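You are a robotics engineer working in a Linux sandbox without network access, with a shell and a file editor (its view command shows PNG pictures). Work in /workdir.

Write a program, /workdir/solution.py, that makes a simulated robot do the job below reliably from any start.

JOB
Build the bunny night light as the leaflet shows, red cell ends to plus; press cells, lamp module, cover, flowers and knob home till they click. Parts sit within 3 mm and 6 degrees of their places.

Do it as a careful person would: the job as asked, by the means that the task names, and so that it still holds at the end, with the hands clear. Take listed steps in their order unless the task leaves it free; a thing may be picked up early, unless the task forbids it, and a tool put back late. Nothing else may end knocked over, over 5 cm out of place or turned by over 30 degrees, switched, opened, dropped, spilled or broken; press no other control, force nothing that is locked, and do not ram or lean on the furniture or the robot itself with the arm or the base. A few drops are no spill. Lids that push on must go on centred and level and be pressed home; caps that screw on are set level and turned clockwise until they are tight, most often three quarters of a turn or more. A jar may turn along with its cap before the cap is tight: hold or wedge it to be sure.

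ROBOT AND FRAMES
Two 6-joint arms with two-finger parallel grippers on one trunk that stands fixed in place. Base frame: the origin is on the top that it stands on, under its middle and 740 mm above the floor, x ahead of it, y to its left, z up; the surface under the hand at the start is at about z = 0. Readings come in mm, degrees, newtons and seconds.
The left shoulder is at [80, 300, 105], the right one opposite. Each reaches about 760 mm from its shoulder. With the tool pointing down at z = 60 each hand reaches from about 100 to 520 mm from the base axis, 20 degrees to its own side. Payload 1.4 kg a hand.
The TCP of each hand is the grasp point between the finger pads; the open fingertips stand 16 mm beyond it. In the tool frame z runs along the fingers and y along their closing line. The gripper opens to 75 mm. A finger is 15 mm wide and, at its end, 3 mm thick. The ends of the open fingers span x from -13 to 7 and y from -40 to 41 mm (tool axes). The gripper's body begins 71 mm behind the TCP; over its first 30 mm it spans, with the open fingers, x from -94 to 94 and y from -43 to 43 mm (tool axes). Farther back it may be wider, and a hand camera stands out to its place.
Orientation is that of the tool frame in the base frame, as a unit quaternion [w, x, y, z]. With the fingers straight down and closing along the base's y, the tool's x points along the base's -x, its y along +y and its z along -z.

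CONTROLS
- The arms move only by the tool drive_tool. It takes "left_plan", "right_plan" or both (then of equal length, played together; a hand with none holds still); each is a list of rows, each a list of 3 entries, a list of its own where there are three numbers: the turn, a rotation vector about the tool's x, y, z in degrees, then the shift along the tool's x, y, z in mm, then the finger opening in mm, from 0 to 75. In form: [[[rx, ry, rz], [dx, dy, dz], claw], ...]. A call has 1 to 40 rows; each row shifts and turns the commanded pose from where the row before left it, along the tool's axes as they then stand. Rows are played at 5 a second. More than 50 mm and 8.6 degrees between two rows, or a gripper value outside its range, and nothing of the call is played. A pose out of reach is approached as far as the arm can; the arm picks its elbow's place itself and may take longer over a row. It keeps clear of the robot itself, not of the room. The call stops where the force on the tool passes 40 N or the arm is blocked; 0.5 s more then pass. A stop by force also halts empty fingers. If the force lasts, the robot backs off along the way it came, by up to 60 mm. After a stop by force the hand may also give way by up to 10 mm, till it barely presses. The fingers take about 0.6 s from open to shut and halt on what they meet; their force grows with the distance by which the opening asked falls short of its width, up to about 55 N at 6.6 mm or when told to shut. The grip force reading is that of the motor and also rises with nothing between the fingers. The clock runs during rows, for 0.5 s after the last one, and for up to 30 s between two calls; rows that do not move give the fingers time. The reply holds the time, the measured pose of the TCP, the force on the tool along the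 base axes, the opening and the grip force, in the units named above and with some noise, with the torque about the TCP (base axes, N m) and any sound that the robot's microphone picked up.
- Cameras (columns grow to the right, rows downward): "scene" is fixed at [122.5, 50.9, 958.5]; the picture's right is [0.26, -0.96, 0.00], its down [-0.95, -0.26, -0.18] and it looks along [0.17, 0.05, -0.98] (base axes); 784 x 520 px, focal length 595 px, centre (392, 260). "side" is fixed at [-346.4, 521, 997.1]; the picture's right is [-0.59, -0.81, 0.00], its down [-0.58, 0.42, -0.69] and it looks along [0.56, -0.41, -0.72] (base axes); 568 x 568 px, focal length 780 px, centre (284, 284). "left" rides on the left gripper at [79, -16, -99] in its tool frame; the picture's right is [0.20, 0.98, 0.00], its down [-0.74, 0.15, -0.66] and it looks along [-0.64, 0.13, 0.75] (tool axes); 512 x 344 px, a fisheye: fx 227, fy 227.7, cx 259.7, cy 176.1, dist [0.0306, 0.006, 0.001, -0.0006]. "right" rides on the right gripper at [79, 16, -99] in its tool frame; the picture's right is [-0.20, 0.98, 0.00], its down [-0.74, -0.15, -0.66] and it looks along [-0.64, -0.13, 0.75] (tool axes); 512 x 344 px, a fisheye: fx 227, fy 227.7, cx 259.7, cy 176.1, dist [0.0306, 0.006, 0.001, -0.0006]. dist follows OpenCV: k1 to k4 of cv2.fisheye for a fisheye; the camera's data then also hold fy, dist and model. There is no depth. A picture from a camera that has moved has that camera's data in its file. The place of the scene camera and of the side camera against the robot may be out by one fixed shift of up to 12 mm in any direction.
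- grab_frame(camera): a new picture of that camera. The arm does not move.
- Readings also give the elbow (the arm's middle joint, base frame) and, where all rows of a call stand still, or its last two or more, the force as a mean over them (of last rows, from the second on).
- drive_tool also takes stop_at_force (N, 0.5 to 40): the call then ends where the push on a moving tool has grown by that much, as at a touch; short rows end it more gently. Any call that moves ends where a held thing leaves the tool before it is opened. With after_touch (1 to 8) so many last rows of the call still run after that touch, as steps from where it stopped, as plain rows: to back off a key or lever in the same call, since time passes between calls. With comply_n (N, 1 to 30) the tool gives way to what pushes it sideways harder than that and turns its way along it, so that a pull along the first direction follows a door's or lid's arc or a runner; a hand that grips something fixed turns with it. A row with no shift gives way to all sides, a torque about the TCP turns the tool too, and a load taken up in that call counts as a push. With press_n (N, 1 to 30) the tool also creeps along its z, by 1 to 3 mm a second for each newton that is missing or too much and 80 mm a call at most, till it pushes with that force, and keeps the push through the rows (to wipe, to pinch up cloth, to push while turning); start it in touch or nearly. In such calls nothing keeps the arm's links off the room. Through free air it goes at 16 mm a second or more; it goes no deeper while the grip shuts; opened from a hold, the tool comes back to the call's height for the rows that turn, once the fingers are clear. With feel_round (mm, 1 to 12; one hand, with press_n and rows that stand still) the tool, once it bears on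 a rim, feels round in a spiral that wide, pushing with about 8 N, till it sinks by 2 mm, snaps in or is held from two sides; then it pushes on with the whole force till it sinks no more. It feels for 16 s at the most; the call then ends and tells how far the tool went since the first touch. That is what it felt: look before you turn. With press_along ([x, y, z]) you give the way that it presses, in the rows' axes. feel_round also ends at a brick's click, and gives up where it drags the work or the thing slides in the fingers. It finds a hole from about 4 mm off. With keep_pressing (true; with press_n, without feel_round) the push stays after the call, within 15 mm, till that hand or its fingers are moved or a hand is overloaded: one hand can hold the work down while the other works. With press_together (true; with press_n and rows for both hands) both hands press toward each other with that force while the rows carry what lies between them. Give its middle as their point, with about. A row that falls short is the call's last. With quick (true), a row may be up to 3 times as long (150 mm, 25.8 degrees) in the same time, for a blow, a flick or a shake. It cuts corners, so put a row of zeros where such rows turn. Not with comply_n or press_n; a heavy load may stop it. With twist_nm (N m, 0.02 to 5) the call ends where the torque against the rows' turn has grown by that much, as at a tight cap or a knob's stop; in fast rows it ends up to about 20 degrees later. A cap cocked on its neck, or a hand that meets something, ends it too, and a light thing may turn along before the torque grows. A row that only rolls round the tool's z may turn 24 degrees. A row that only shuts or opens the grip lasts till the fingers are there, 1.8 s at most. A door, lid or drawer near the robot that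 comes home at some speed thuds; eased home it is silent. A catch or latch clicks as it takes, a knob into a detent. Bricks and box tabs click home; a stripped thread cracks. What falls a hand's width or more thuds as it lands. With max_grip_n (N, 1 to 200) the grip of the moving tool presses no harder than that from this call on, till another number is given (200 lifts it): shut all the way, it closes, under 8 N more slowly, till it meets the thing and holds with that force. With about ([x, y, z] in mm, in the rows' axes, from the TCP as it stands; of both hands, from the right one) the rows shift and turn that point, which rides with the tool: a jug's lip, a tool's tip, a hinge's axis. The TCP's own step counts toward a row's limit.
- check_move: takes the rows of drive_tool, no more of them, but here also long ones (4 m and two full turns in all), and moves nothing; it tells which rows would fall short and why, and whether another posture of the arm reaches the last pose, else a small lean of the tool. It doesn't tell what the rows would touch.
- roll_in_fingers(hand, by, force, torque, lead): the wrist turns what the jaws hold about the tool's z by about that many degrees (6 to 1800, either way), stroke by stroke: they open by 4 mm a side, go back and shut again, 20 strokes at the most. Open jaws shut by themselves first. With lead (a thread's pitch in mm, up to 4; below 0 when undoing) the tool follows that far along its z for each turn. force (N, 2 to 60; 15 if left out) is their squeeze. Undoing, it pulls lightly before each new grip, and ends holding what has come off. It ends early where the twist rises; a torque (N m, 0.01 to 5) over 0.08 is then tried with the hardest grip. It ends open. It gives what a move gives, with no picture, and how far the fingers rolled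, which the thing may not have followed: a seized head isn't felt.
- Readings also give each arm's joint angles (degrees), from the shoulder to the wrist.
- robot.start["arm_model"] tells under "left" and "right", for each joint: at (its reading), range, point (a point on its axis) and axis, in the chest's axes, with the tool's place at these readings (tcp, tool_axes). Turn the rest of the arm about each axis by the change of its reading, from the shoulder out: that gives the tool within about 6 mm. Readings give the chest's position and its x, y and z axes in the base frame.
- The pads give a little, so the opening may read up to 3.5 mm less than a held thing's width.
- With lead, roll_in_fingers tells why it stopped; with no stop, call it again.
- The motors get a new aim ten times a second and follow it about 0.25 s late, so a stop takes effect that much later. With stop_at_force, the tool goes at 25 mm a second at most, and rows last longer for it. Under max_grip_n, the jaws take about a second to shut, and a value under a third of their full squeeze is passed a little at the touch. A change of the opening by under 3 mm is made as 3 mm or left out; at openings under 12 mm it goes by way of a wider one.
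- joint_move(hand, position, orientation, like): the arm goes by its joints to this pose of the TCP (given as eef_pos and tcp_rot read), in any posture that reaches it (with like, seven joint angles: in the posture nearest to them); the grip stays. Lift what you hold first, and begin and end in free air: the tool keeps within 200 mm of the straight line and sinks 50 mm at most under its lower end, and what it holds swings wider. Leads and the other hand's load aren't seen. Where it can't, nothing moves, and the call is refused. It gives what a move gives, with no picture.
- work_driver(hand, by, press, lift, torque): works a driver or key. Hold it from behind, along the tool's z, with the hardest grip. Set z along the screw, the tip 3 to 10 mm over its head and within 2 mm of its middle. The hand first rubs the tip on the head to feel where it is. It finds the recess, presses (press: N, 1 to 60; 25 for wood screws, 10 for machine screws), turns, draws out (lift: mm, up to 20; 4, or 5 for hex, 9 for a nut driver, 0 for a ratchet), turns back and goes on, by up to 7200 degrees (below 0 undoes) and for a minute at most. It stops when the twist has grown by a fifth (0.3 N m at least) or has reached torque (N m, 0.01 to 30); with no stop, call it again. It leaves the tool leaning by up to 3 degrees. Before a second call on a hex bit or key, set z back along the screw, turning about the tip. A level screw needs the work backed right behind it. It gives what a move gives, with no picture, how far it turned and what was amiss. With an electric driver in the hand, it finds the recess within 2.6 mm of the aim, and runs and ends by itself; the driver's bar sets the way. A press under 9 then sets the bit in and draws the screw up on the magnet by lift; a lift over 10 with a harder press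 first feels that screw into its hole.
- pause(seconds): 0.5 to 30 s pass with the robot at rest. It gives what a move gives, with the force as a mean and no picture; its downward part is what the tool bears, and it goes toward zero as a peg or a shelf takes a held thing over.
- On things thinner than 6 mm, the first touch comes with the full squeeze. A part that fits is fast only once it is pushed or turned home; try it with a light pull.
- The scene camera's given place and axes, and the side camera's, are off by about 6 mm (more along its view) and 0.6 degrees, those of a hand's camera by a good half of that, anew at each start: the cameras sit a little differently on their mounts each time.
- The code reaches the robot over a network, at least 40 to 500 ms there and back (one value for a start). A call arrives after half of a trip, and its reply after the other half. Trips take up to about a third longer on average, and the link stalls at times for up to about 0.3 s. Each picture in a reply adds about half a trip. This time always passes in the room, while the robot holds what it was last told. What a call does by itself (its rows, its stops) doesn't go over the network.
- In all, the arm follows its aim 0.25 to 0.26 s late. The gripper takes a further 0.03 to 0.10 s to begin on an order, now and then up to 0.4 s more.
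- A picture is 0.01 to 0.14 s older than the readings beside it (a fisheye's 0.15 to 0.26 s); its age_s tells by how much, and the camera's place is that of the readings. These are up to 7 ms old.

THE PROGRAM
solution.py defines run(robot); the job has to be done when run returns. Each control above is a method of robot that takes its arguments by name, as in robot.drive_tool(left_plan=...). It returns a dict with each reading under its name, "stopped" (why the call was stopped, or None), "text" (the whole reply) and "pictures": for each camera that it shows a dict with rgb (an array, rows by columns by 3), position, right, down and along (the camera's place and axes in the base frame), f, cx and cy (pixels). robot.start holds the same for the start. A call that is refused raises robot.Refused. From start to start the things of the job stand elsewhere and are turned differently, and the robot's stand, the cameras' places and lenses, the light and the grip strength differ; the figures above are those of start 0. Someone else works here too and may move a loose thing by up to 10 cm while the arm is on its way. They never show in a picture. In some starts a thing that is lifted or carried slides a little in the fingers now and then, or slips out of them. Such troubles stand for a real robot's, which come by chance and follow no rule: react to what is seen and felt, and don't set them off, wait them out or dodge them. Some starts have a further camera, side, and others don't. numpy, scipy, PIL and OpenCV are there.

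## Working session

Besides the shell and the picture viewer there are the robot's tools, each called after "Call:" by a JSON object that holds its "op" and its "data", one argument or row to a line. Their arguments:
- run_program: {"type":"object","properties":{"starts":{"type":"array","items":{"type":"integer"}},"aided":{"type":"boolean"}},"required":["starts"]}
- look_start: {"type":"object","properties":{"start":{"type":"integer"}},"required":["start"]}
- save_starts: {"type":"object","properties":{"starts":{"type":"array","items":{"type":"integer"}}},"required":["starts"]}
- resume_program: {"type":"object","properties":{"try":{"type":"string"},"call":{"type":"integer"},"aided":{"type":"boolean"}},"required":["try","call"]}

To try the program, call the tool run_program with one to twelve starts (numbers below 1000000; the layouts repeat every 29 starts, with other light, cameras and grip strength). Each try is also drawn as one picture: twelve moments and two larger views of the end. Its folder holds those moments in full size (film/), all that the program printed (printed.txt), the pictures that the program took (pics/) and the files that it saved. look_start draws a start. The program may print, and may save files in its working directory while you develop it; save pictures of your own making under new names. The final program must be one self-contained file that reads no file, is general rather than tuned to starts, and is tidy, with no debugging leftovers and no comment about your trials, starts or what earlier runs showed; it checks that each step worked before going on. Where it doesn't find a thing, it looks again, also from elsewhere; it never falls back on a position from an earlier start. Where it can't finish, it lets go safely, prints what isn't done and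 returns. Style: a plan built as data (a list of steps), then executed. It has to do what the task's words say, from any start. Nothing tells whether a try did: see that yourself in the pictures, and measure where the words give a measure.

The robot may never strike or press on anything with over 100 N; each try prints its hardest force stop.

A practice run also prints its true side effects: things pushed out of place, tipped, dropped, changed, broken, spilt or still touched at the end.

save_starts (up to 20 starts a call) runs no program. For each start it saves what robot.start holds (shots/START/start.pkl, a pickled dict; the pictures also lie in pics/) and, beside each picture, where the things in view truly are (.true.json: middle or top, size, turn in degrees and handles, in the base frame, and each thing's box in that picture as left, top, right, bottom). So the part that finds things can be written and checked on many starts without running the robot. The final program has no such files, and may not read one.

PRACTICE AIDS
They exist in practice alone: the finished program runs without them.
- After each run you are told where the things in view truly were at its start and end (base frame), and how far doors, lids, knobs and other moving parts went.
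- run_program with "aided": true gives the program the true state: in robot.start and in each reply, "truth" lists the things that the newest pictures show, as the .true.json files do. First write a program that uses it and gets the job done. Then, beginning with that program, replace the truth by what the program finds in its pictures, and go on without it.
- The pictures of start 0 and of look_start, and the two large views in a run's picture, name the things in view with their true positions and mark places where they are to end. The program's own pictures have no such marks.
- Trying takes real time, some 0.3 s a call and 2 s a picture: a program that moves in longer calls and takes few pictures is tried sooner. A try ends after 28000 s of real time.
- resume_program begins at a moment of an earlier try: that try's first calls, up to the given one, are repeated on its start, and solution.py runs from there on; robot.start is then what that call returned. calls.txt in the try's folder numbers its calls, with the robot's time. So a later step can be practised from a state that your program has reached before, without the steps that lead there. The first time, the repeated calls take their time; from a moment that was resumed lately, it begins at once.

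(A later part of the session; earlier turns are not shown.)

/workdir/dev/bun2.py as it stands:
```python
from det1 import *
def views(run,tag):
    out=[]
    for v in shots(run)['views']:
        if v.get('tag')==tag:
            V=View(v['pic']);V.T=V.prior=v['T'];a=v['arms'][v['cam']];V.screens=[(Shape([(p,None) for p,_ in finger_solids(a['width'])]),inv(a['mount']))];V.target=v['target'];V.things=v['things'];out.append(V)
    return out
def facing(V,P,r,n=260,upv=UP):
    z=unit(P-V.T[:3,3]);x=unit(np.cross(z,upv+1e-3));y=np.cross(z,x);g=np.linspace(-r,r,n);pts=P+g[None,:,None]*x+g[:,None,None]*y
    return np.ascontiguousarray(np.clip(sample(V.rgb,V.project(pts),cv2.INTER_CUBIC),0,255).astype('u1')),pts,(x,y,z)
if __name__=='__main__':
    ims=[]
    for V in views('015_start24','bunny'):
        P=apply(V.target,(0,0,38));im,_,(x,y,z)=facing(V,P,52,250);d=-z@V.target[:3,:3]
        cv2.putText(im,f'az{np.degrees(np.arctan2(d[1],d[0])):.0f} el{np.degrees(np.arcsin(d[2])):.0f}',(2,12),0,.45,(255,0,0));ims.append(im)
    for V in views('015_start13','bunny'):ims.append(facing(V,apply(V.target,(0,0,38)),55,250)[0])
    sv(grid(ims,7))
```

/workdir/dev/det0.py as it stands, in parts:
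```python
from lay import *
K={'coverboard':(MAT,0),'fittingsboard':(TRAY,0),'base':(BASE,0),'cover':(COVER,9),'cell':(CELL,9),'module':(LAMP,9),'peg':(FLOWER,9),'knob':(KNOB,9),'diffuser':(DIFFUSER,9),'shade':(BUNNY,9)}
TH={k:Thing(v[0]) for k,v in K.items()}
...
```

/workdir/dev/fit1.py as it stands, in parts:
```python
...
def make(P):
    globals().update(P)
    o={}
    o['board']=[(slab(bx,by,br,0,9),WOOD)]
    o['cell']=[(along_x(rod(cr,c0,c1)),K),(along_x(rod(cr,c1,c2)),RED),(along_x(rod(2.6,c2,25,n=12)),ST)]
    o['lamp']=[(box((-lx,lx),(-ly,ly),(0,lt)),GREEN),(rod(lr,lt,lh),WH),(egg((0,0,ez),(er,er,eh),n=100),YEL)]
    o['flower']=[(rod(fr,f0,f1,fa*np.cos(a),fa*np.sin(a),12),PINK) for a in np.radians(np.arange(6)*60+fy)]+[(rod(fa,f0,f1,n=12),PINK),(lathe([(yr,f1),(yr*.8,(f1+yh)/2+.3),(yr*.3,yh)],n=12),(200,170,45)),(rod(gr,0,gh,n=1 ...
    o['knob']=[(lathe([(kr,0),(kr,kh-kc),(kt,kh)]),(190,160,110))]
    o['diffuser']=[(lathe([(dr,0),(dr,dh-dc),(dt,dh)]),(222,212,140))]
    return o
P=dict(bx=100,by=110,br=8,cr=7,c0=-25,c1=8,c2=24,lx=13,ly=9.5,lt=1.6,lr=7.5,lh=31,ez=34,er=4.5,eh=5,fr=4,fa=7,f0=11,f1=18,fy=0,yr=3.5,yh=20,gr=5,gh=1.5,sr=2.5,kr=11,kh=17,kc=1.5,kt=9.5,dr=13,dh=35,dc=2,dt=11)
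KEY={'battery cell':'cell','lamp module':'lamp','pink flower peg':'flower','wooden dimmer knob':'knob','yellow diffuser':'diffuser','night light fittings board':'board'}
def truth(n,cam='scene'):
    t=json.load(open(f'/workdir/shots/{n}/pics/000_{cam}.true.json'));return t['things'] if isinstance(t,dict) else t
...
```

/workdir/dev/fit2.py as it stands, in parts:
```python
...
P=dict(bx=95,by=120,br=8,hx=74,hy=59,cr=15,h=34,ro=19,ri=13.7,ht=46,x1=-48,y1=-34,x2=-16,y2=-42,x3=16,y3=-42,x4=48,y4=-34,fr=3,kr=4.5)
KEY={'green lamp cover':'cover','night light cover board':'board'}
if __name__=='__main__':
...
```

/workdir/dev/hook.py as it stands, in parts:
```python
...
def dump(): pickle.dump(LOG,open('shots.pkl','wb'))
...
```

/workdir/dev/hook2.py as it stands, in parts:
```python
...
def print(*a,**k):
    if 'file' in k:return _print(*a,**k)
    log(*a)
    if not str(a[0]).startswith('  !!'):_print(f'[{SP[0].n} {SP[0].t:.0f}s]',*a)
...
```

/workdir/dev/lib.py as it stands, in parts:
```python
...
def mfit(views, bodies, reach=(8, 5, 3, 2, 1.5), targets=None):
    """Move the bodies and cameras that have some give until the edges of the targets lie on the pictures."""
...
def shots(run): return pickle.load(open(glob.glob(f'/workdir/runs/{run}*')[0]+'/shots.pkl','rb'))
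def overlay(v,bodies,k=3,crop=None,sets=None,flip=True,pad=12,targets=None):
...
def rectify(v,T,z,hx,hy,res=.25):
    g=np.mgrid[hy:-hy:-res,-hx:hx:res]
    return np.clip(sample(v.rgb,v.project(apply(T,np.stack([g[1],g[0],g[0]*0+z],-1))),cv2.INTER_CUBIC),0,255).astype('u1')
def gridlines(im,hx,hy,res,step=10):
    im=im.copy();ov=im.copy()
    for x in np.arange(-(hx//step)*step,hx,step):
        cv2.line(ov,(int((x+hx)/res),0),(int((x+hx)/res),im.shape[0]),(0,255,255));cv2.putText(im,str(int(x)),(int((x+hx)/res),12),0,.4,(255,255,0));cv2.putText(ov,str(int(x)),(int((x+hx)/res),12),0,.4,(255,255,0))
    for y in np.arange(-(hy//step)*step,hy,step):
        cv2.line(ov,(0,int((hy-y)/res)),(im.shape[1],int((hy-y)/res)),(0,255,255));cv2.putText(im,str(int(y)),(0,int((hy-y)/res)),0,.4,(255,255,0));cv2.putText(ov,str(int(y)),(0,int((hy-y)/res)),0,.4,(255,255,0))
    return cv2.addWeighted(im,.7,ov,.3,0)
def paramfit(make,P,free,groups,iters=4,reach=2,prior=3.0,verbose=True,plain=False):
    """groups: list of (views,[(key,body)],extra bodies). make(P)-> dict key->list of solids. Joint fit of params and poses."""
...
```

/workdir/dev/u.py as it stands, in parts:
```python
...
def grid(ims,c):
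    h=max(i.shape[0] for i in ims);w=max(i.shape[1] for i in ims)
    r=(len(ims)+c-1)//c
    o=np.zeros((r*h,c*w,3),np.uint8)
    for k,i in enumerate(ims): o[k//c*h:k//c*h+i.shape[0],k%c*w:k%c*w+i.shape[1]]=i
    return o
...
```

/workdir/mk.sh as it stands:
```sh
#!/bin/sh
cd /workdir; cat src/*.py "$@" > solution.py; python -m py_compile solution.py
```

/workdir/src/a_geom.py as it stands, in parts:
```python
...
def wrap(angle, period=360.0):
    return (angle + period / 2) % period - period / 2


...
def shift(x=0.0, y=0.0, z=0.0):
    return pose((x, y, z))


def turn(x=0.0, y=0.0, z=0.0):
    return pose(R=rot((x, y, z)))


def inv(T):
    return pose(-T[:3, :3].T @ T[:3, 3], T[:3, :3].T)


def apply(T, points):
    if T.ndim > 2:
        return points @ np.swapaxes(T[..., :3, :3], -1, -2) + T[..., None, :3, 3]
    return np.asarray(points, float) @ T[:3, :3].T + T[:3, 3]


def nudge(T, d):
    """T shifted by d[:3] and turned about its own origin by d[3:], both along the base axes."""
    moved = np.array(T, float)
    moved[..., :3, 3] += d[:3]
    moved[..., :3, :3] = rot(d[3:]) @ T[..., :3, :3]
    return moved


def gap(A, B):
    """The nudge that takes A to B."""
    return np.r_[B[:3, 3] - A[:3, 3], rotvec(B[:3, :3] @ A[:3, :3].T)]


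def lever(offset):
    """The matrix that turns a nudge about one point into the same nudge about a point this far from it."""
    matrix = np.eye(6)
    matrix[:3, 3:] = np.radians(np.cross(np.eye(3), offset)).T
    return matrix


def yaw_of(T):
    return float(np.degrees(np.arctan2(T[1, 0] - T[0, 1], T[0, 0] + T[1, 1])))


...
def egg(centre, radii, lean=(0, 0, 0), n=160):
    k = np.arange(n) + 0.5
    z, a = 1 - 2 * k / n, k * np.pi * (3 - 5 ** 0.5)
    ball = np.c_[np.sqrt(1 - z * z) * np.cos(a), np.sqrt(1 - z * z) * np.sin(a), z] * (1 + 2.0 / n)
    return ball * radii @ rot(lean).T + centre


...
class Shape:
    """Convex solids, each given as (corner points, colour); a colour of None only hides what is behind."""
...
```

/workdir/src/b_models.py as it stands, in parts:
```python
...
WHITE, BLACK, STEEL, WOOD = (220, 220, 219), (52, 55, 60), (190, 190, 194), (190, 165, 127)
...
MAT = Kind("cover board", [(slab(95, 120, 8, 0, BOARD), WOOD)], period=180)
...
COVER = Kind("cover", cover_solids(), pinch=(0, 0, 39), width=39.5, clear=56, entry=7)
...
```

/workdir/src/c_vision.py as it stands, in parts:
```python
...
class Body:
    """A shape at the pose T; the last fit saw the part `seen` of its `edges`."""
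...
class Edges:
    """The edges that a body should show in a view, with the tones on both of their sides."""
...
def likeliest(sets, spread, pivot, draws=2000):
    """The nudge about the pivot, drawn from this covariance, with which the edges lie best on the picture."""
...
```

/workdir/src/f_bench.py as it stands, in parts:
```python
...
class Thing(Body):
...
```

View /workdir/dev/v.png

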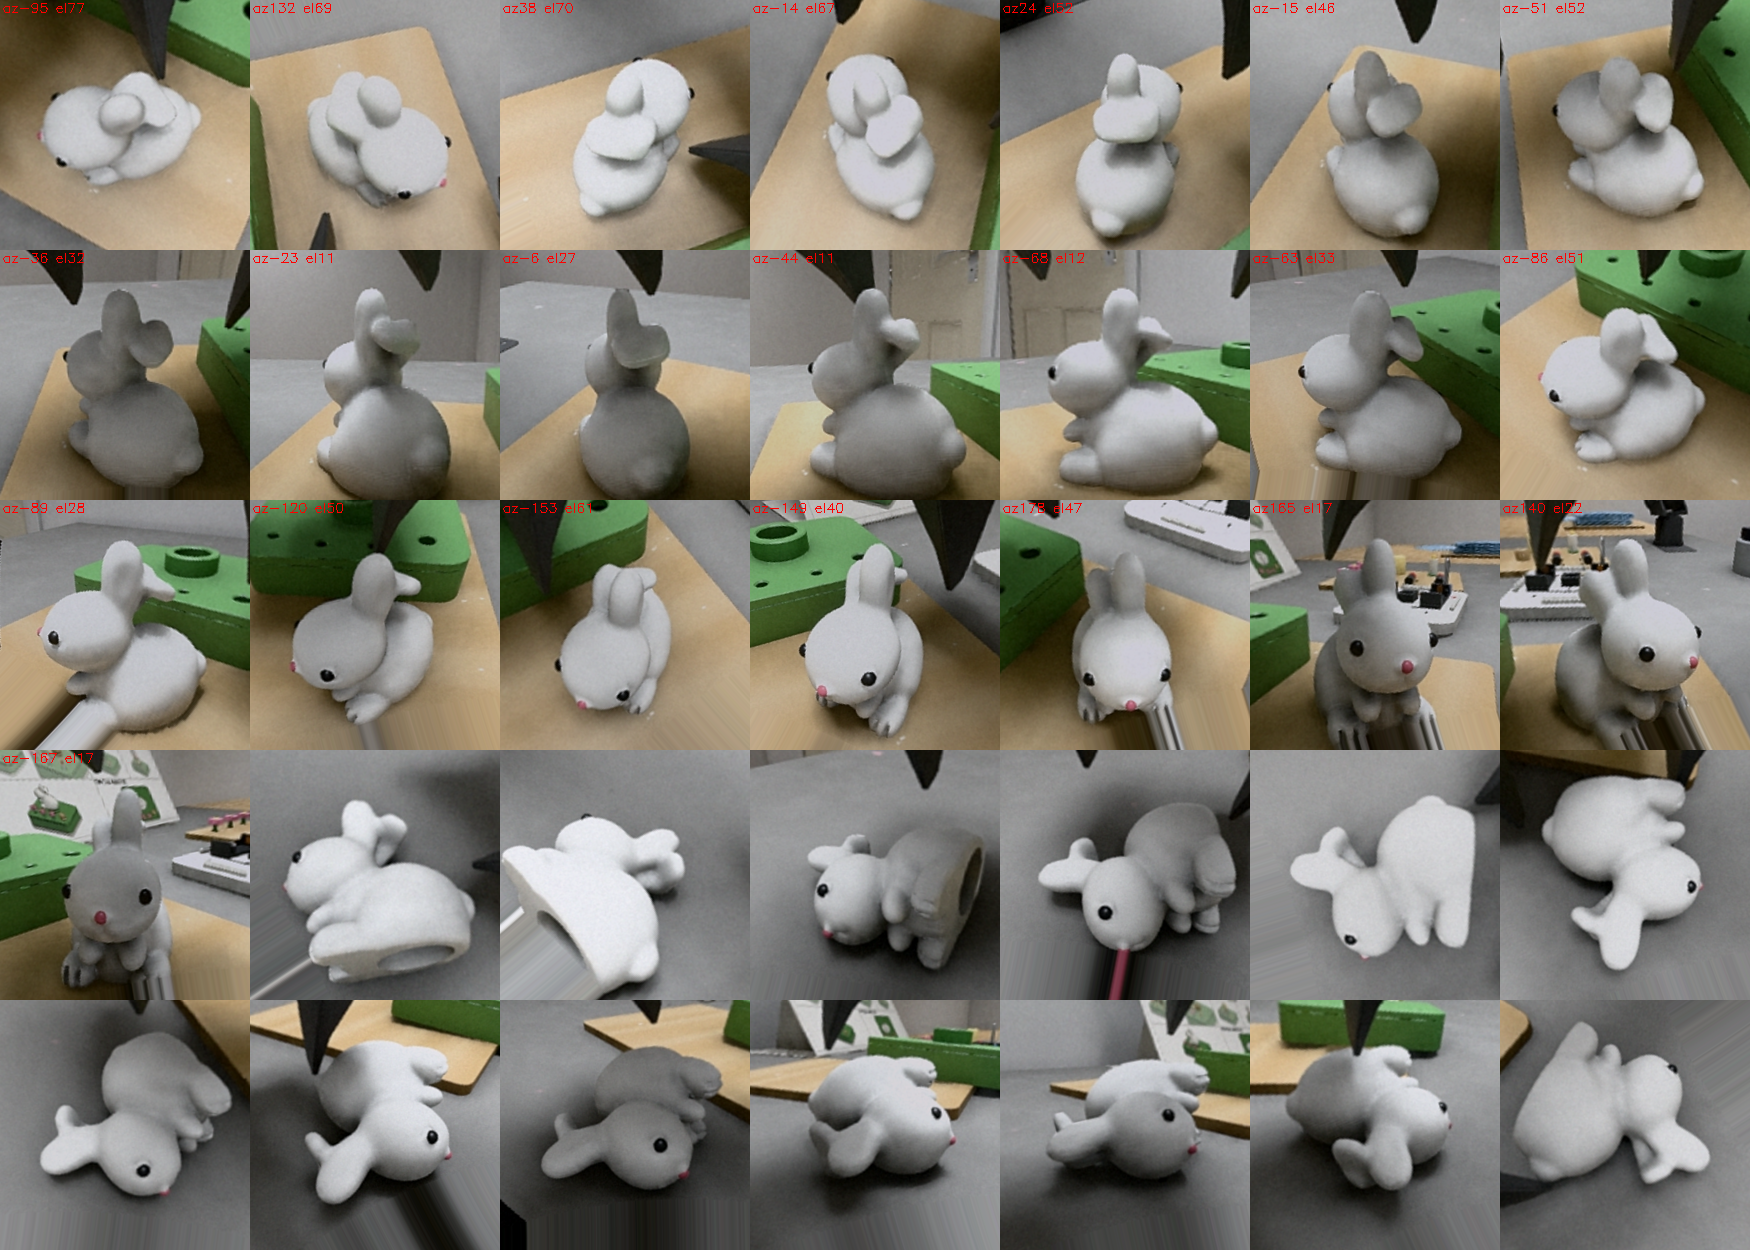

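```bash
cd /workdir && ./mk.sh && cd dev && cat > bun3.py <<'E'
from bun2 import *
E0=dict(body=(9,1.4,15,25,22,21,0,-10,0),head=(-16,-1,42,19,17,15,0,-15,0),tail=(30,4,18,6.5,6.5,6.5),ear1=(-1,-4,63,7,5,14,0,5,0),ear2=(3,6,60,6.5,4.5,11,0,10,0),ear3=(11,3,62,7,11,3.5,0,40,0),
  footA=(-11,15,4,12,6,6.5,0,0,0),footB=(-11,-17,4,12,6,6.5,0,0,0),pawA=(-16,7,20,7,4,4),pawB=(-16,-10,20,7,4,4),chest=(-4,0,17,12,16,20,0,0,0))
P={f'{n}{k}':float(x)/(5 if k>5 else 1) for n,e in E0.items() for k,x in enumerate(e)}
P.update(e0=-26.,e1=12.,e2=44.3,f0=-26.,f1=-14.2,f2=44.3,er=2.5,nx=-34.,ny=-1.8,nz=39.2,nr=2.)
def cut(p):return np.maximum(p,(-99,-99,0))
def make(P):
    s=[]
    for n,e in E0.items():
        r=[P[f'{n}{k}'] for k in range(3,6)]
        s.append((cut(egg([P[f'{n}{k}'] for k in range(3)],r,[5*P.get(f'{n}{k}',0) for k in range(6,9)],n=int(8*max(e[3:6])))),WHITE))
    s+=[(egg([P[f'{c}{k}'] for k in range(3)],[P['er']]*3,n=30),(25,25,25)) for c in 'ef']+[(egg((P['nx'],P['ny'],P['nz']),[P['nr']]*3,n=30),(205,95,115))]
    return dict(bunny=s)
def others(V):
    out=[]
    for name,T,_,_,sol in V.things:
        if name in('cover board','cover'):
            th=Thing(MAT if name=='cover board' else COVER);out.append(Body(th.shape,T))
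    return out
if __name__=='__main__':
    V=views('015_start24','bunny');print(V[0].target,truth(24)['shade'],truth(24)['coverboard']);ex=others(V[-1]);print([(e.T[:3,3],yaw_of(e.T)) for e in ex],yaw_of(V[0].target))
    # put all views into the frame of the last estimate of the board
    for v in V:
        o=others(v);v.T=v.prior=ex[0].T@inv(o[0].T)@v.T;v.give=np.array([.7,.7,.7,.2,.2,.2])
    t=truth(24);M=TT(t['coverboard'][0],0)
    if abs(wrap(yaw_of(M)-yaw_of(ex[0].T)))>90:M=M@turn(z=180)
    B=ex[0].T@inv(M)@TT(t['shade'][0],9);print(gap(B,V[0].target))
    for v in V:mfit([v],ex+[Body(Shape([(p,None) for p,_ in make(P)['bunny']]),B)],(3,2,1.5),targets=ex);print(gap(v.prior,v.T),[round(e.seen,2) for e in ex]);v.prior=v.T;v.give=np.array([.4,.4,.4,.1,.1,.1])
    b=Body(Shape(make(P)['bunny'],True),B)
    paramfit(make,P,list(P),[(V,[('bunny',b)],ex)],iters=4,reach=5,prior=1.0,plain=True)
    paramfit(make,P,list(P),[(V,[('bunny',b)],ex)],iters=6,reach=2,prior=0.7,plain=True)
    pickle.dump((P,B,[v.T for v in V]),open('bun3.pkl','wb'));b.shape=Shape(make(P)['bunny'],True)
    sv(grid([cv2.resize(overlay(v,[b]+ex,4,targets=[b]),(280,300),interpolation=cv2.INTER_AREA) for v in V],6))
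E
time python bun3.py
```

```text
[[  0.51   0.86   0.   256.79]
 [ -0.86   0.51   0.   282.21]
 [  0.    -0.     1.    13.32]
 [  0.     0.     0.     1.  ]] [{'name': 'hollow bunny shade', 'centre': [258.0, 286.0, 47.0], 'size': [75.0, 45.0, 77.0], 'yaw': -57.0, 'tilt': 0, 'foot_top_z': [9.0, 86.0]}] [{'name': 'night light cover board', 'centre': [325.0, 304.0, 5.0], 'size': [190.0, 240.0, 9.0], 'yaw': -93.0, 'tilt': 0, 'foot_top_z': [0.0, 9.0]}]
[(array([325.51, 302.1 ,   0.02]), 87.55180667742498), (array([375.47, 300.02,   8.93]), -92.4282412215606)] -59.21024092599449
[-1.9  -1.26  4.24  0.01 -0.05 -2.76]
[-0.03 -0.1   0.16  0.05 -0.02 -0.02] [np.float64(1.0), np.float64(0.77)]
[ 0.24 -0.06  0.05  0.03  0.05 -0.  ] [np.float64(0.94), np.float64(0.96)]
[ 0.05 -0.06 -0.06  0.03  0.   -0.03] [np.float64(0.98), np.float64(0.85)]
[-0.08  0.11 -0.04 -0.02 -0.    0.01] [np.float64(1.0), np.float64(0.8)]
[-0.13  0.18 -0.05 -0.01 -0.02 -0.01] [np.float64(1.0), np.float64(0.9)]
[-0.15  0.1  -0.09  0.   -0.03  0.01] [np.float64(1.0), np.float64(0.74)]
[-0.03 -0.01 -0.16  0.02 -0.01  0.06] [np.float64(1.0), np.float64(0.88)]
[-0.12  0.16 -0.14 -0.   -0.03  0.01] [np.float64(1.0), np.float64(0.77)]
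[-0.08  0.07 -0.11  0.02 -0.01  0.01] [np.float64(0.98), np.float64(0.84)]
[-0.14  0.23 -0.   -0.02 -0.02 -0.02] [np.float64(1.0), np.float64(0.73)]
[-0.16  0.16 -0.11  0.04 -0.   -0.06] [np.float64(0.98), np.float64(0.82)]
[-0.07  0.06 -0.1   0.02 -0.01 -0.03] [np.float64(0.98), np.float64(0.86)]
[-0.11  0.09 -0.09  0.01  0.   -0.03] [np.float64(0.9), np.float64(0.82)]
[ 0.3   0.    0.22 -0.04  0.08  0.11] [np.float64(0.97), np.float64(0.83)]
[-0.05 -0.06  0.36 -0.02  0.09  0.06] [np.float64(1.0), np.float64(0.89)]
[ 0.02  0.03 -0.09  0.02  0.01  0.  ] [np.float64(1.0), np.float64(0.77)]
[-0.   -0.02 -0.1   0.04  0.03 -0.04] [np.float64(0.98), np.float64(0.74)]
[-0.01  0.07 -0.05  0.02  0.   -0.02] [np.float64(0.94), np.float64(0.86)]
[-0.01  0.1   0.08  0.01  0.04 -0.02] [np.float64(1.0), np.float64(0.84)]
[-0.17 -0.2   0.09  0.05  0.    0.04] [np.float64(0.98), np.float64(0.81)]
[ 0.05  0.04  0.16  0.08 -0.01 -0.02] [np.float64(0.97), np.float64(0.6)]
[-0.07 -0.02  0.12  0.06  0.01 -0.04] [np.float64(1.0), np.float64(0.95)]
0 n 3201 mad 1.631 seen 0.243 step 1.86
1 n 3187 mad 0.856 seen 0.449 step 1.7
2 n 3120 mad 0.582 seen 0.537 step 1.33
3 n 3104 mad 0.498 seen 0.585 step 0.79
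body0=5.97(0.17), body1=2.49(0.12), body2=14.49(0.18), body3=27.17(0.17), body4=22.19(0.06), body5=23.39(0.17), body6=0.27(0.22), body7=-4.68(0.21), body8=1.97(0.14), head0=-17.30(0.12), head1=1.08(0.11), head2=40.33(0.15), head3=19.39(0.09), head4=17.59(0.05), head5=15.44(0.14), head6=0.11(0.18), head7=-2.70(0.16), head8=0.38(0.17), tail0=29.59(0.50), tail1=4.88(0.15), tail2=19.24(0.22), tail3=6.75(0.52), tail4=7.39(0.23), tail5=6.01(0.30), ear10=-2.51(0.13), ear11=-1.27(0.14), ear12=62.61(0.23), ear13=8.57(0.08), ear14=6.31(0.10), ear15=14.69(0.23), ear16=0.00(0.13), ear17=-0.14(0.15), ear18=1.75(0.23), ear20=1.22(0.20), ear21=7.53(0.29), ear22=59.63(0.20), ear23=6.68(0.21), ear24=5.86(0.36), ear25=10.41(0.19), ear26=1.63(0.33), ear27=3.35(0.37), ear28=-2.21(0.65), ear30=9.30(0.16), ear31=3.65(0.13), ear32=61.24(0.14), ear33=7.61(0.14), ear34=11.51(0.11), ear35=2.69(0.14), ear36=0.44(0.15), ear37=6.67(0.25), ear38=5.31(0.25), footA0=-12.54(0.59), footA1=14.92(0.44), footA2=5.46(0.46), footA3=12.05(0.65), footA4=7.87(0.42), footA5=8.05(0.80), footA6=0.40(0.89), footA7=-1.76(0.79), footA8=-2.35(0.60), footB0=-11.28(0.40), footB1=-14.03(0.24), footB2=5.03(0.22), footB3=13.93(0.40), footB4=7.08(0.20), footB5=7.74(0.25), footB6=-0.13(0.55), footB7=0.24(0.31), footB8=1.51(0.26), pawA0=-16.00(0.88), pawA1=8.56(0.86), pawA2=19.90(1.00), pawA3=6.89(0.89), pawA4=5.30(0.89), pawA5=3.93(1.00), pawB0=-18.26(0.64), pawB1=-9.26(0.29), pawB2=18.50(0.30), pawB3=8.76(0.67), pawB4=2.44(0.41), pawB5=4.55(0.29), chest0=-4.47(0.85), chest1=0.47(0.79), chest2=16.56(0.89), chest3=12.35(0.93), chest4=16.43(0.88), chest5=19.29(0.96), chest6=-0.06(0.94), chest7=-0.02(0.94), chest8=0.30(0.96), e0=-28.26(0.14), e1=14.30(0.14), e2=43.40(0.15), f0=-28.39(0.12), f1=-11.85(0.12), f2=43.47(0.13), er=2.55(0.05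), nx=-37.07(0.18), ny=0.57(0.13), nz=38.97(0.17), nr=1.93(0.08)
0 n 3093 mad 0.397 seen 0.634 step 0.31
1 n 3100 mad 0.394 seen 0.634 step 0.25
2 n 3069 mad 0.386 seen 0.637 step 0.27
3 n 3096 mad 0.377 seen 0.653 step 0.16
4 n 3100 mad 0.379 seen 0.644 step 0.31
5 n 3088 mad 0.382 seen 0.636 step 0.35
body0=5.34(0.16), body1=2.33(0.12), body2=14.30(0.18), body3=27.92(0.15), body4=22.24(0.07), body5=23.48(0.17), body6=-0.47(0.23), body7=-4.99(0.21), body8=1.99(0.13), head0=-17.32(0.13), head1=1.11(0.11), head2=40.21(0.16), head3=19.27(0.11), head4=17.67(0.06), head5=15.56(0.16), head6=-0.02(0.20), head7=-2.49(0.19), head8=0.37(0.19), tail0=29.42(0.42), tail1=4.91(0.16), tail2=19.30(0.25), tail3=6.84(0.45), tail4=7.50(0.22), tail5=6.01(0.34), ear10=-2.39(0.13), ear11=-1.08(0.15), ear12=62.68(0.26), ear13=8.63(0.08), ear14=6.39(0.10), ear15=14.64(0.26), ear16=0.20(0.15), ear17=-0.41(0.16), ear18=2.12(0.26), ear20=1.27(0.23), ear21=6.84(0.37), ear22=59.09(0.22), ear23=6.34(0.31), ear24=7.07(0.44), ear25=10.20(0.24), ear26=1.83(0.46), ear27=4.32(0.43), ear28=-2.36(0.61), ear30=9.21(0.17), ear31=3.61(0.14), ear32=61.49(0.15), ear33=7.65(0.16), ear34=11.38(0.12), ear35=2.53(0.17), ear36=0.60(0.17), ear37=6.46(0.27), ear38=5.81(0.28), footA0=-12.73(0.45), footA1=14.84(0.36), footA2=5.86(0.44), footA3=12.25(0.50), footA4=7.87(0.36), footA5=8.23(0.60), footA6=0.27(0.66), footA7=-2.05(0.62), footA8=-2.38(0.55), footB0=-11.43(0.37), footB1=-13.33(0.28), footB2=5.24(0.24), footB3=13.95(0.40), footB4=7.65(0.25), footB5=7.51(0.27), footB6=-0.37(0.52), footB7=0.05(0.35), footB8=1.94(0.28), pawA0=-16.21(0.66), pawA1=8.73(0.61), pawA2=19.95(0.70), pawA3=7.03(0.67), pawA4=5.55(0.61), pawA5=3.94(0.70), pawB0=-18.10(0.50), pawB1=-9.48(0.28), pawB2=18.53(0.32), pawB3=8.71(0.53), pawB4=2.56(0.39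), pawB5=4.56(0.37), chest0=-4.41(0.70), chest1=0.66(0.70), chest2=16.35(0.70), chest3=12.35(0.70), chest4=16.31(0.70), chest5=19.15(0.70), chest6=-0.08(0.70), chest7=0.01(0.70), chest8=0.30(0.70), e0=-28.22(0.15), e1=14.30(0.14), e2=43.44(0.15), f0=-28.39(0.12), f1=-11.84(0.12), f2=43.51(0.13), er=2.56(0.05), nx=-37.20(0.17), ny=0.65(0.13), nz=39.00(0.17), nr=1.88(0.07)
real	0m21.350s
user	0m35.160s
sys	0m1.519s
```

View /workdir/dev/v.png

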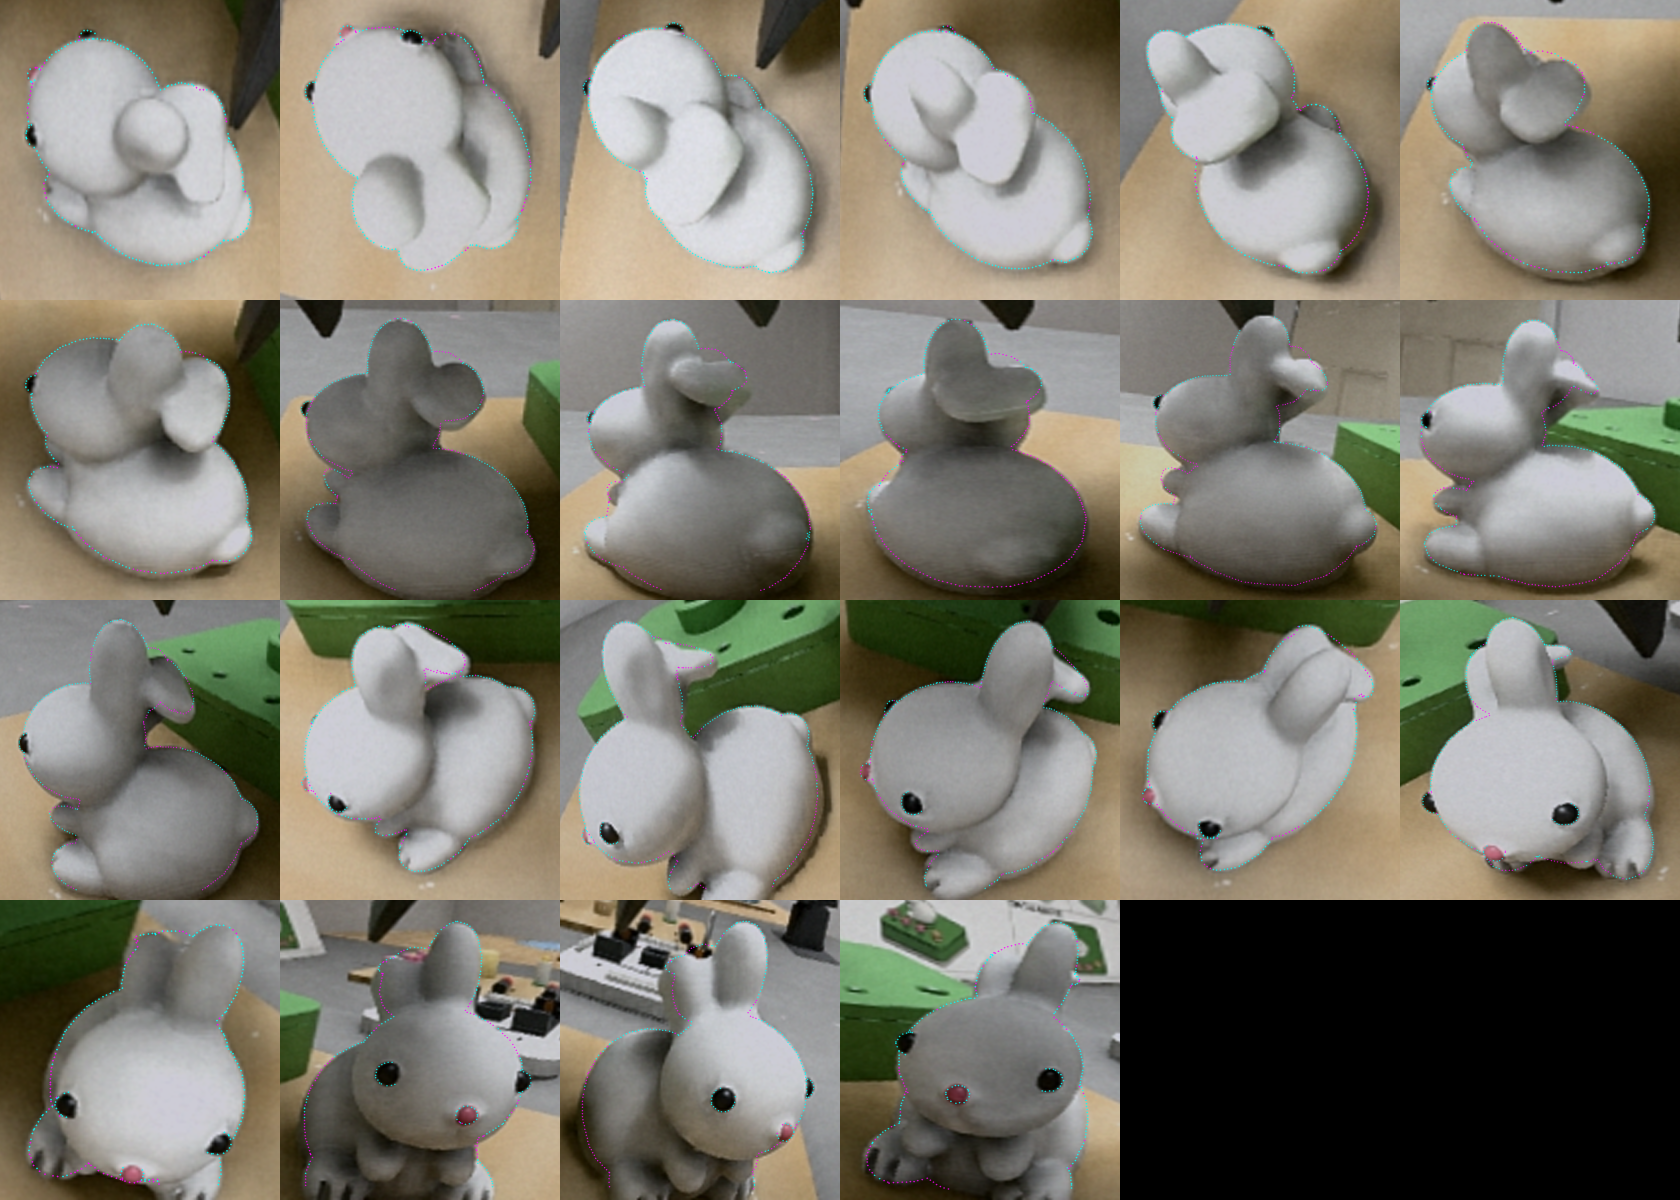

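```bash
cd /workdir/dev && cat > bun4.py <<'E'
from bun3 import *
import bun3
P,B,Ts=pickle.load(open('bun3.pkl','rb'))
bun3.WHITE=(190,190,190)
sh=Shape(make(P)['bunny'],True)
L=views('015_start13','bunny');x=truth(13)['shade'][0];print(x)
out=[];ims=[];prev=None
for v in L:
    best=None
    cands=[shift(*x['centre'])@turn(z=x['yaw'])@turn(x=s*a)@shift(z=-38) for s in(1,-1) for a in (95,)]+([prev] if prev is not None else [])
    for T in cands:
        b=Body(sh,T,[20,20,20,20,20,20])
        for sp in([8,8,6,12,12,12],[4,4,3,6,6,6],[2,2,2,3,3,3]):
            e=Edges(v,b,[b],3);piv=apply(b.T,(0,0,38));d=likeliest([e],np.diag(sp)**2.,piv,5000);b.T=nudge(b.T,lever(b.T[:3,3]-piv)@d)
        b.prior=b.T;mfit([v],[b],(5,4,3,2,1.5))
        if best is None or b.seen>best.seen:best=b
    if best.seen>.5:prev=best.T
    print(round(best.seen,2),apply(best.T,(0,0,38)),best.T[2,:3],apply(best.T,sh.points)[:,2].min());out.append(best.T);ims.append(cv2.resize(overlay(v,[best],4),(300,280),interpolation=cv2.INTER_AREA))
pickle.dump(out,open('bun4.pkl','wb'));sv(grid(ims,5))
E
time python bun4.py
```

```text
{'name': 'hollow bunny shade', 'centre': [268.0, 351.0, 19.0], 'size': [75.0, 45.0, 77.0], 'yaw': 17.0, 'tilt': 97, 'foot_top_z': [-12.0, 51.0]}
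0.7 [268.35 348.54  27.14] [ 0.04 -0.99 -0.15] 5.981694129259207
0.72 [273.2  345.9   26.13] [ 0.08 -0.98 -0.17] 5.490555167250694
0.66 [271.35 350.75  19.45] [ 0.12 -0.98 -0.13] -1.8704977291236666
0.71 [270.5  350.94  21.35] [ 0.12 -0.98 -0.14] 0.07388676904227154
0.73 [269.62 350.53  20.41] [ 0.12 -0.98 -0.16] -0.9938906142055579
0.67 [270.92 352.14  19.99] [ 0.13 -0.97 -0.18] -1.6473677754664315
0.79 [270.87 352.21  21.36] [ 0.14 -0.98 -0.13] -0.2501080140535805
0.68 [270.83 353.6   21.68] [ 0.14 -0.98 -0.12] 0.0566624257891597
0.75 [270.76 352.09  20.83] [ 0.12 -0.98 -0.14] -0.5622771721593054
0.76 [270.85 353.86  21.43] [ 0.11 -0.98 -0.15] 0.2705011503059005
0.53 [271.7  351.62  21.38] [ 0.13 -0.98 -0.15] -0.11579958577173599
0.69 [270.41 350.75  20.89] [ 0.13 -0.98 -0.16] -0.5848395173016065
0.75 [268.78 351.72  21.83] [ 0.11 -0.98 -0.16] 0.6607777537730399
real	0m17.644s
user	0m26.476s
sys	0m0.488s
```

View /workdir/dev/v.png

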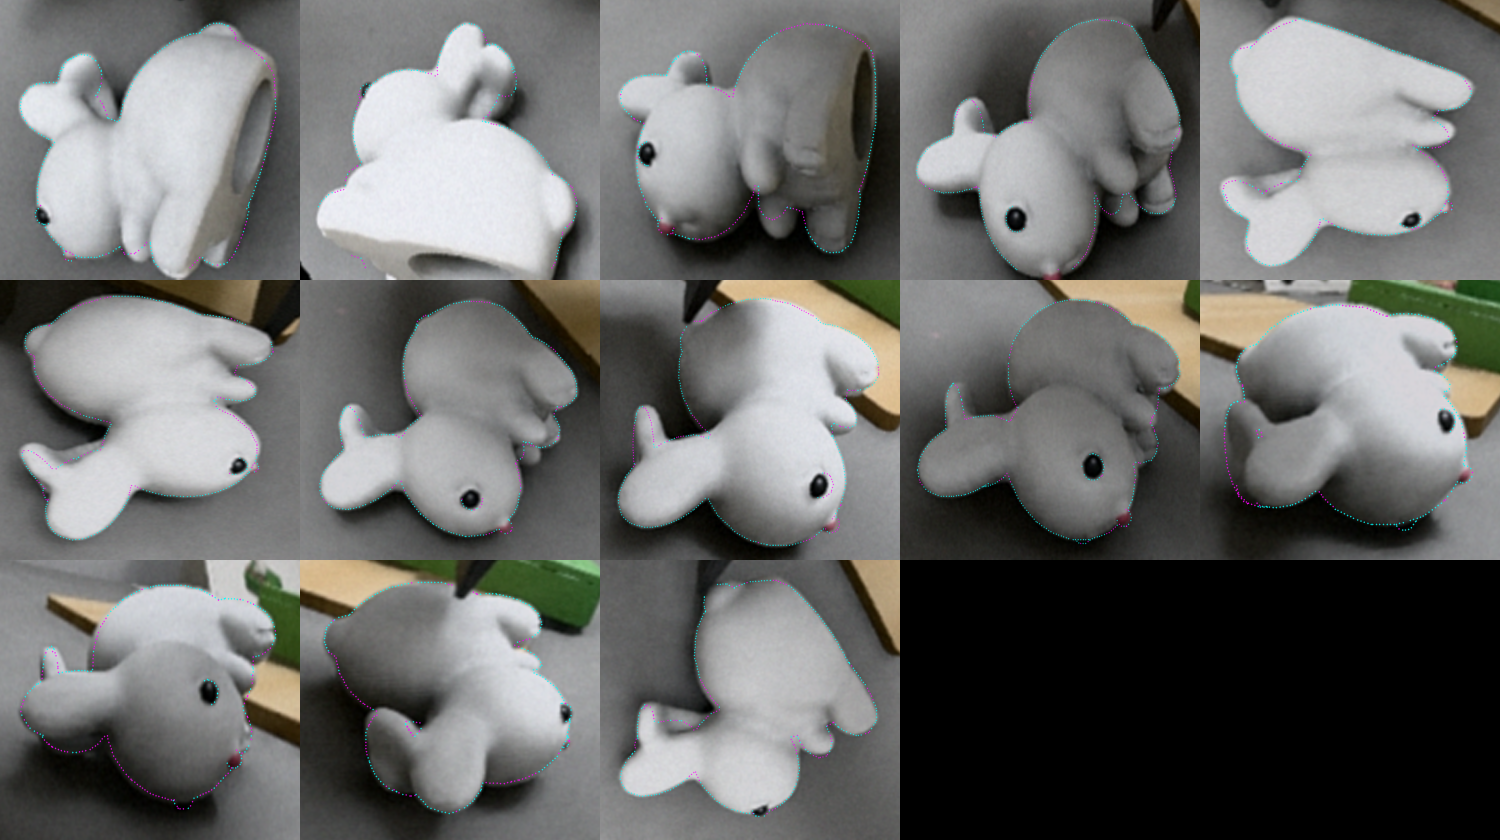

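```bash
cd /workdir/dev && cat > bun5.py <<'E'
from bun3 import *
import bun3
P,B,Ts=pickle.load(open('bun3.pkl','rb'));LT=pickle.load(open('bun4.pkl','rb'))
bun3.WHITE=(185,185,185)
for k in list(P):
    if k.startswith('chest'):del P[k]
del E0['chest']
P.update(s0=10.,s1=2.5,s3=19.,s4=19.)
def make2(P):
    s=make(P)['bunny'];a=np.arange(24)*np.pi/12
    s[0]=(np.vstack([s[0][0][s[0][0][:,2]>-1],np.c_[P['s0']+P['s3']*np.cos(a),P['s1']+P['s4']*np.sin(a),0*a]]),s[0][1]);return dict(bunny=s)
if __name__=='__main__':
    V=views('015_start24','bunny');ex=others(V[-1]);L=views('015_start13','bunny')
    for v,T in zip(V,Ts):v.T=v.prior=T;v.give=np.array([.4,.4,.4,.1,.1,.1])
    sh=Shape(make2(P)['bunny'],True);b=Body(sh,B);lb=[Body(sh,T,[5]*6) for T in LT]
    G=[(V,[('bunny',b)],ex)]+[([v],[('bunny',x)],[]) for v,x in zip(L,lb)]
    import io,contextlib
    with contextlib.redirect_stdout(io.StringIO()):paramfit(make2,P,list(P),G,iters=5,reach=3,prior=1.0,plain=True)
    with contextlib.redirect_stdout(io.StringIO()) as o:paramfit(make2,P,list(P),G,iters=8,reach=2,prior=0.7,plain=True)
    print(o.getvalue().split('\n')[-3])
    for n,e in E0.items():print(n,[round(P[f'{n}{k}']*(5 if k>5 else 1),1) for k in range(len(e))])
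    print({k:round(v,1) for k,v in P.items() if len(k)==2})
    pts=Shape(make2(P)['bunny']).points;print(pts.min(0),pts.max(0))
    pickle.dump((P,B,[v.T for v in V],[x.T for x in lb]),open('bun5.pkl','wb'))
    sv(grid([gridlines(rectify(v,x.T,0,40,35,.14),40,35,.14,5) for v,x in zip(L[:3],lb)],3))
E
time python bun5.py
```

```text
7 n 5329 mad 0.34 seen 0.72 step 0.22
body [5.4, 1.9, 13.1, 28.6, 22.2, 25.3, -3.9, -27.2, 13.2]
head [-17.4, 1.2, 39.4, 19.6, 17.9, 16.3, 0.0, -14.3, 3.6]
tail [28.6, 5.1, 17.6, 7.9, 8.0, 8.1]
ear1 [-2.5, -1.1, 62.2, 8.6, 6.5, 15.1, 1.1, -1.2, 9.3]
ear2 [2.2, 7.6, 58.8, 5.2, 8.4, 9.2, 7.2, 32.3, -23.0]
ear3 [9.6, 4.0, 61.2, 7.6, 11.6, 1.6, -0.1, 33.9, 32.8]
footA [-12.4, 15.1, 5.1, 13.2, 8.2, 8.3, -1.5, -7.4, -8.1]
footB [-11.4, -12.0, 4.2, 14.7, 9.2, 8.7, -14.8, -2.1, 14.5]
pawA [-17.2, 8.9, 19.8, 8.0, 5.4, 3.8]
pawB [-20.0, -8.6, 16.9, 7.4, 2.8, 5.1]
{'e0': -28.3, 'e1': 14.3, 'e2': 43.5, 'f0': -28.5, 'f1': -11.9, 'f2': 43.5, 'er': 2.5, 'nx': -37.0, 'ny': 0.7, 'nz': 38.9, 'nr': 2.0, 's0': 6.0, 's1': 1.8, 's3': 22.3, 's4': 18.3}
[-39.04 -21.73   0.  ] [36.76 24.58 77.41]
real	0m34.659s
user	1m1.913s
sys	0m2.015s
```

View /workdir/dev/v.png

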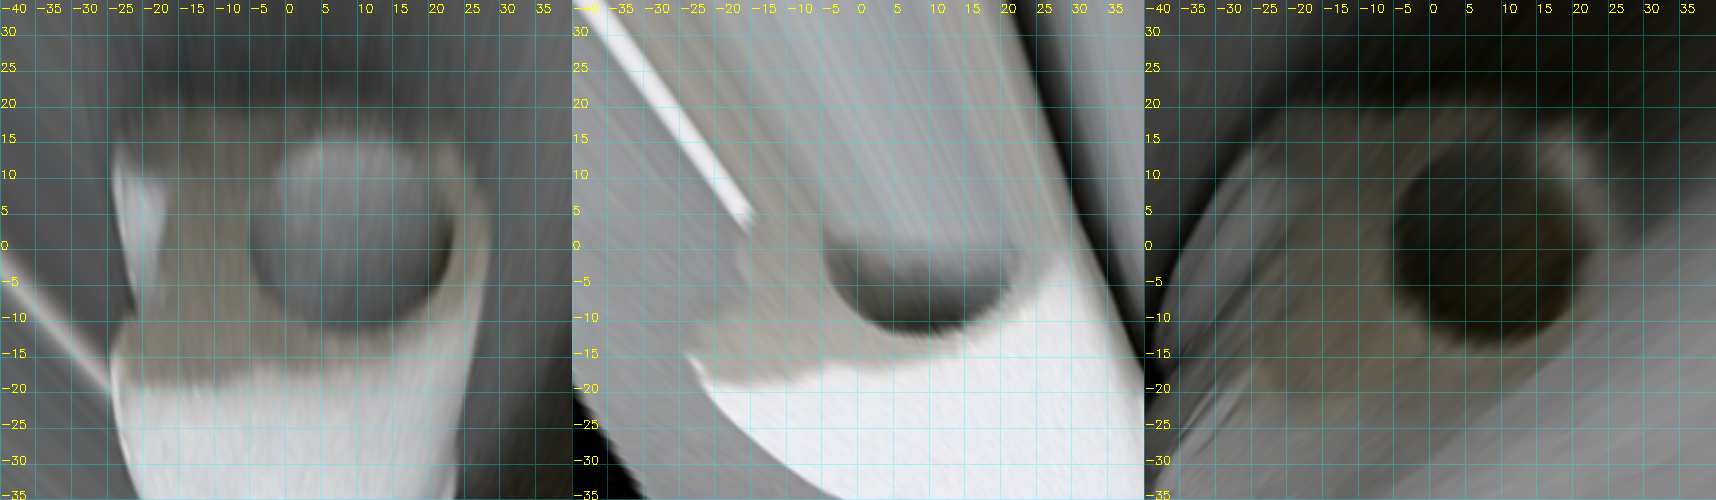

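```bash
cd /workdir/dev && cat > kn0.py <<'E'
from bun2 import *
ims=[]
for tag,z,r in(('knob',9,19),('diffuser',18,30),('lamp module',18,28)):
    for V in views('015_start24',tag):
        T=V.target
        if tag=='diffuser':
            x=[t for v in shots('015_start24')['views'][-8:] for t in v['truth'] if t['name']=='yellow diffuser'][-1];T=TT(x,9)
        P=apply(T,(0,0,z));im,_,(x,y,zz)=facing(V,P,r,290);d=-zz@T[:3,:3]
        cv2.putText(im,f'az{np.degrees(np.arctan2(d[1],d[0])):.0f} el{np.degrees(np.arcsin(d[2])):.0f}',(2,12),0,.45,(255,0,0));ims.append(im)
sv(grid(ims,6));t=truth(24);print(t['knob'],t['diffuser'],t['module'],t['peg'][0],t['cell'][0],t['cover'])
E
python kn0.py
```

```text
[{'name': 'wooden dimmer knob', 'centre': [355.0, -110.0, 18.0], 'size': [22.0, 22.0, 17.0], 'yaw': -87.0, 'tilt': 0, 'foot_top_z': [9.0, 26.0], 'box': [416, 17, 453, 52]}] [{'name': 'yellow diffuser', 'centre': [340.0, -176.0, 27.0], 'size': [26.0, 26.0, 35.0], 'yaw': -86.0, 'tilt': 0, 'foot_top_z': [9.0, 44.0], 'box': [354, 0, 408, 45]}] [{'name': 'lamp module', 'centre': [275.0, -174.0, 25.0], 'size': [26.0, 19.0, 46.0], 'yaw': -87.0, 'tilt': 0, 'foot_top_z': [2.0, 48.0], 'box': [338, -76, 402, -25]}] {'name': 'pink flower peg', 'centre': [409.0, -68.0, 16.0], 'size': [22.0, 22.0, 26.0], 'yaw': -87.0, 'tilt': 0, 'foot_top_z': [3.0, 29.0], 'box': [450, 71, 476, 100]} {'name': 'battery cell', 'centre': [256.0, -80.0, 16.0], 'size': [50.0, 14.0, 14.0], 'yaw': -87.0, 'tilt': 0, 'foot_top_z': [9.0, 23.0], 'box': [426, -61, 438, -54]} [{'name': 'green lamp cover', 'centre': [375.0, 301.0, 32.0], 'size': [148.0, 118.0, 46.0], 'yaw': -93.0, 'tilt': 0, 'foot_top_z': [9.0, 55.0]}]
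```

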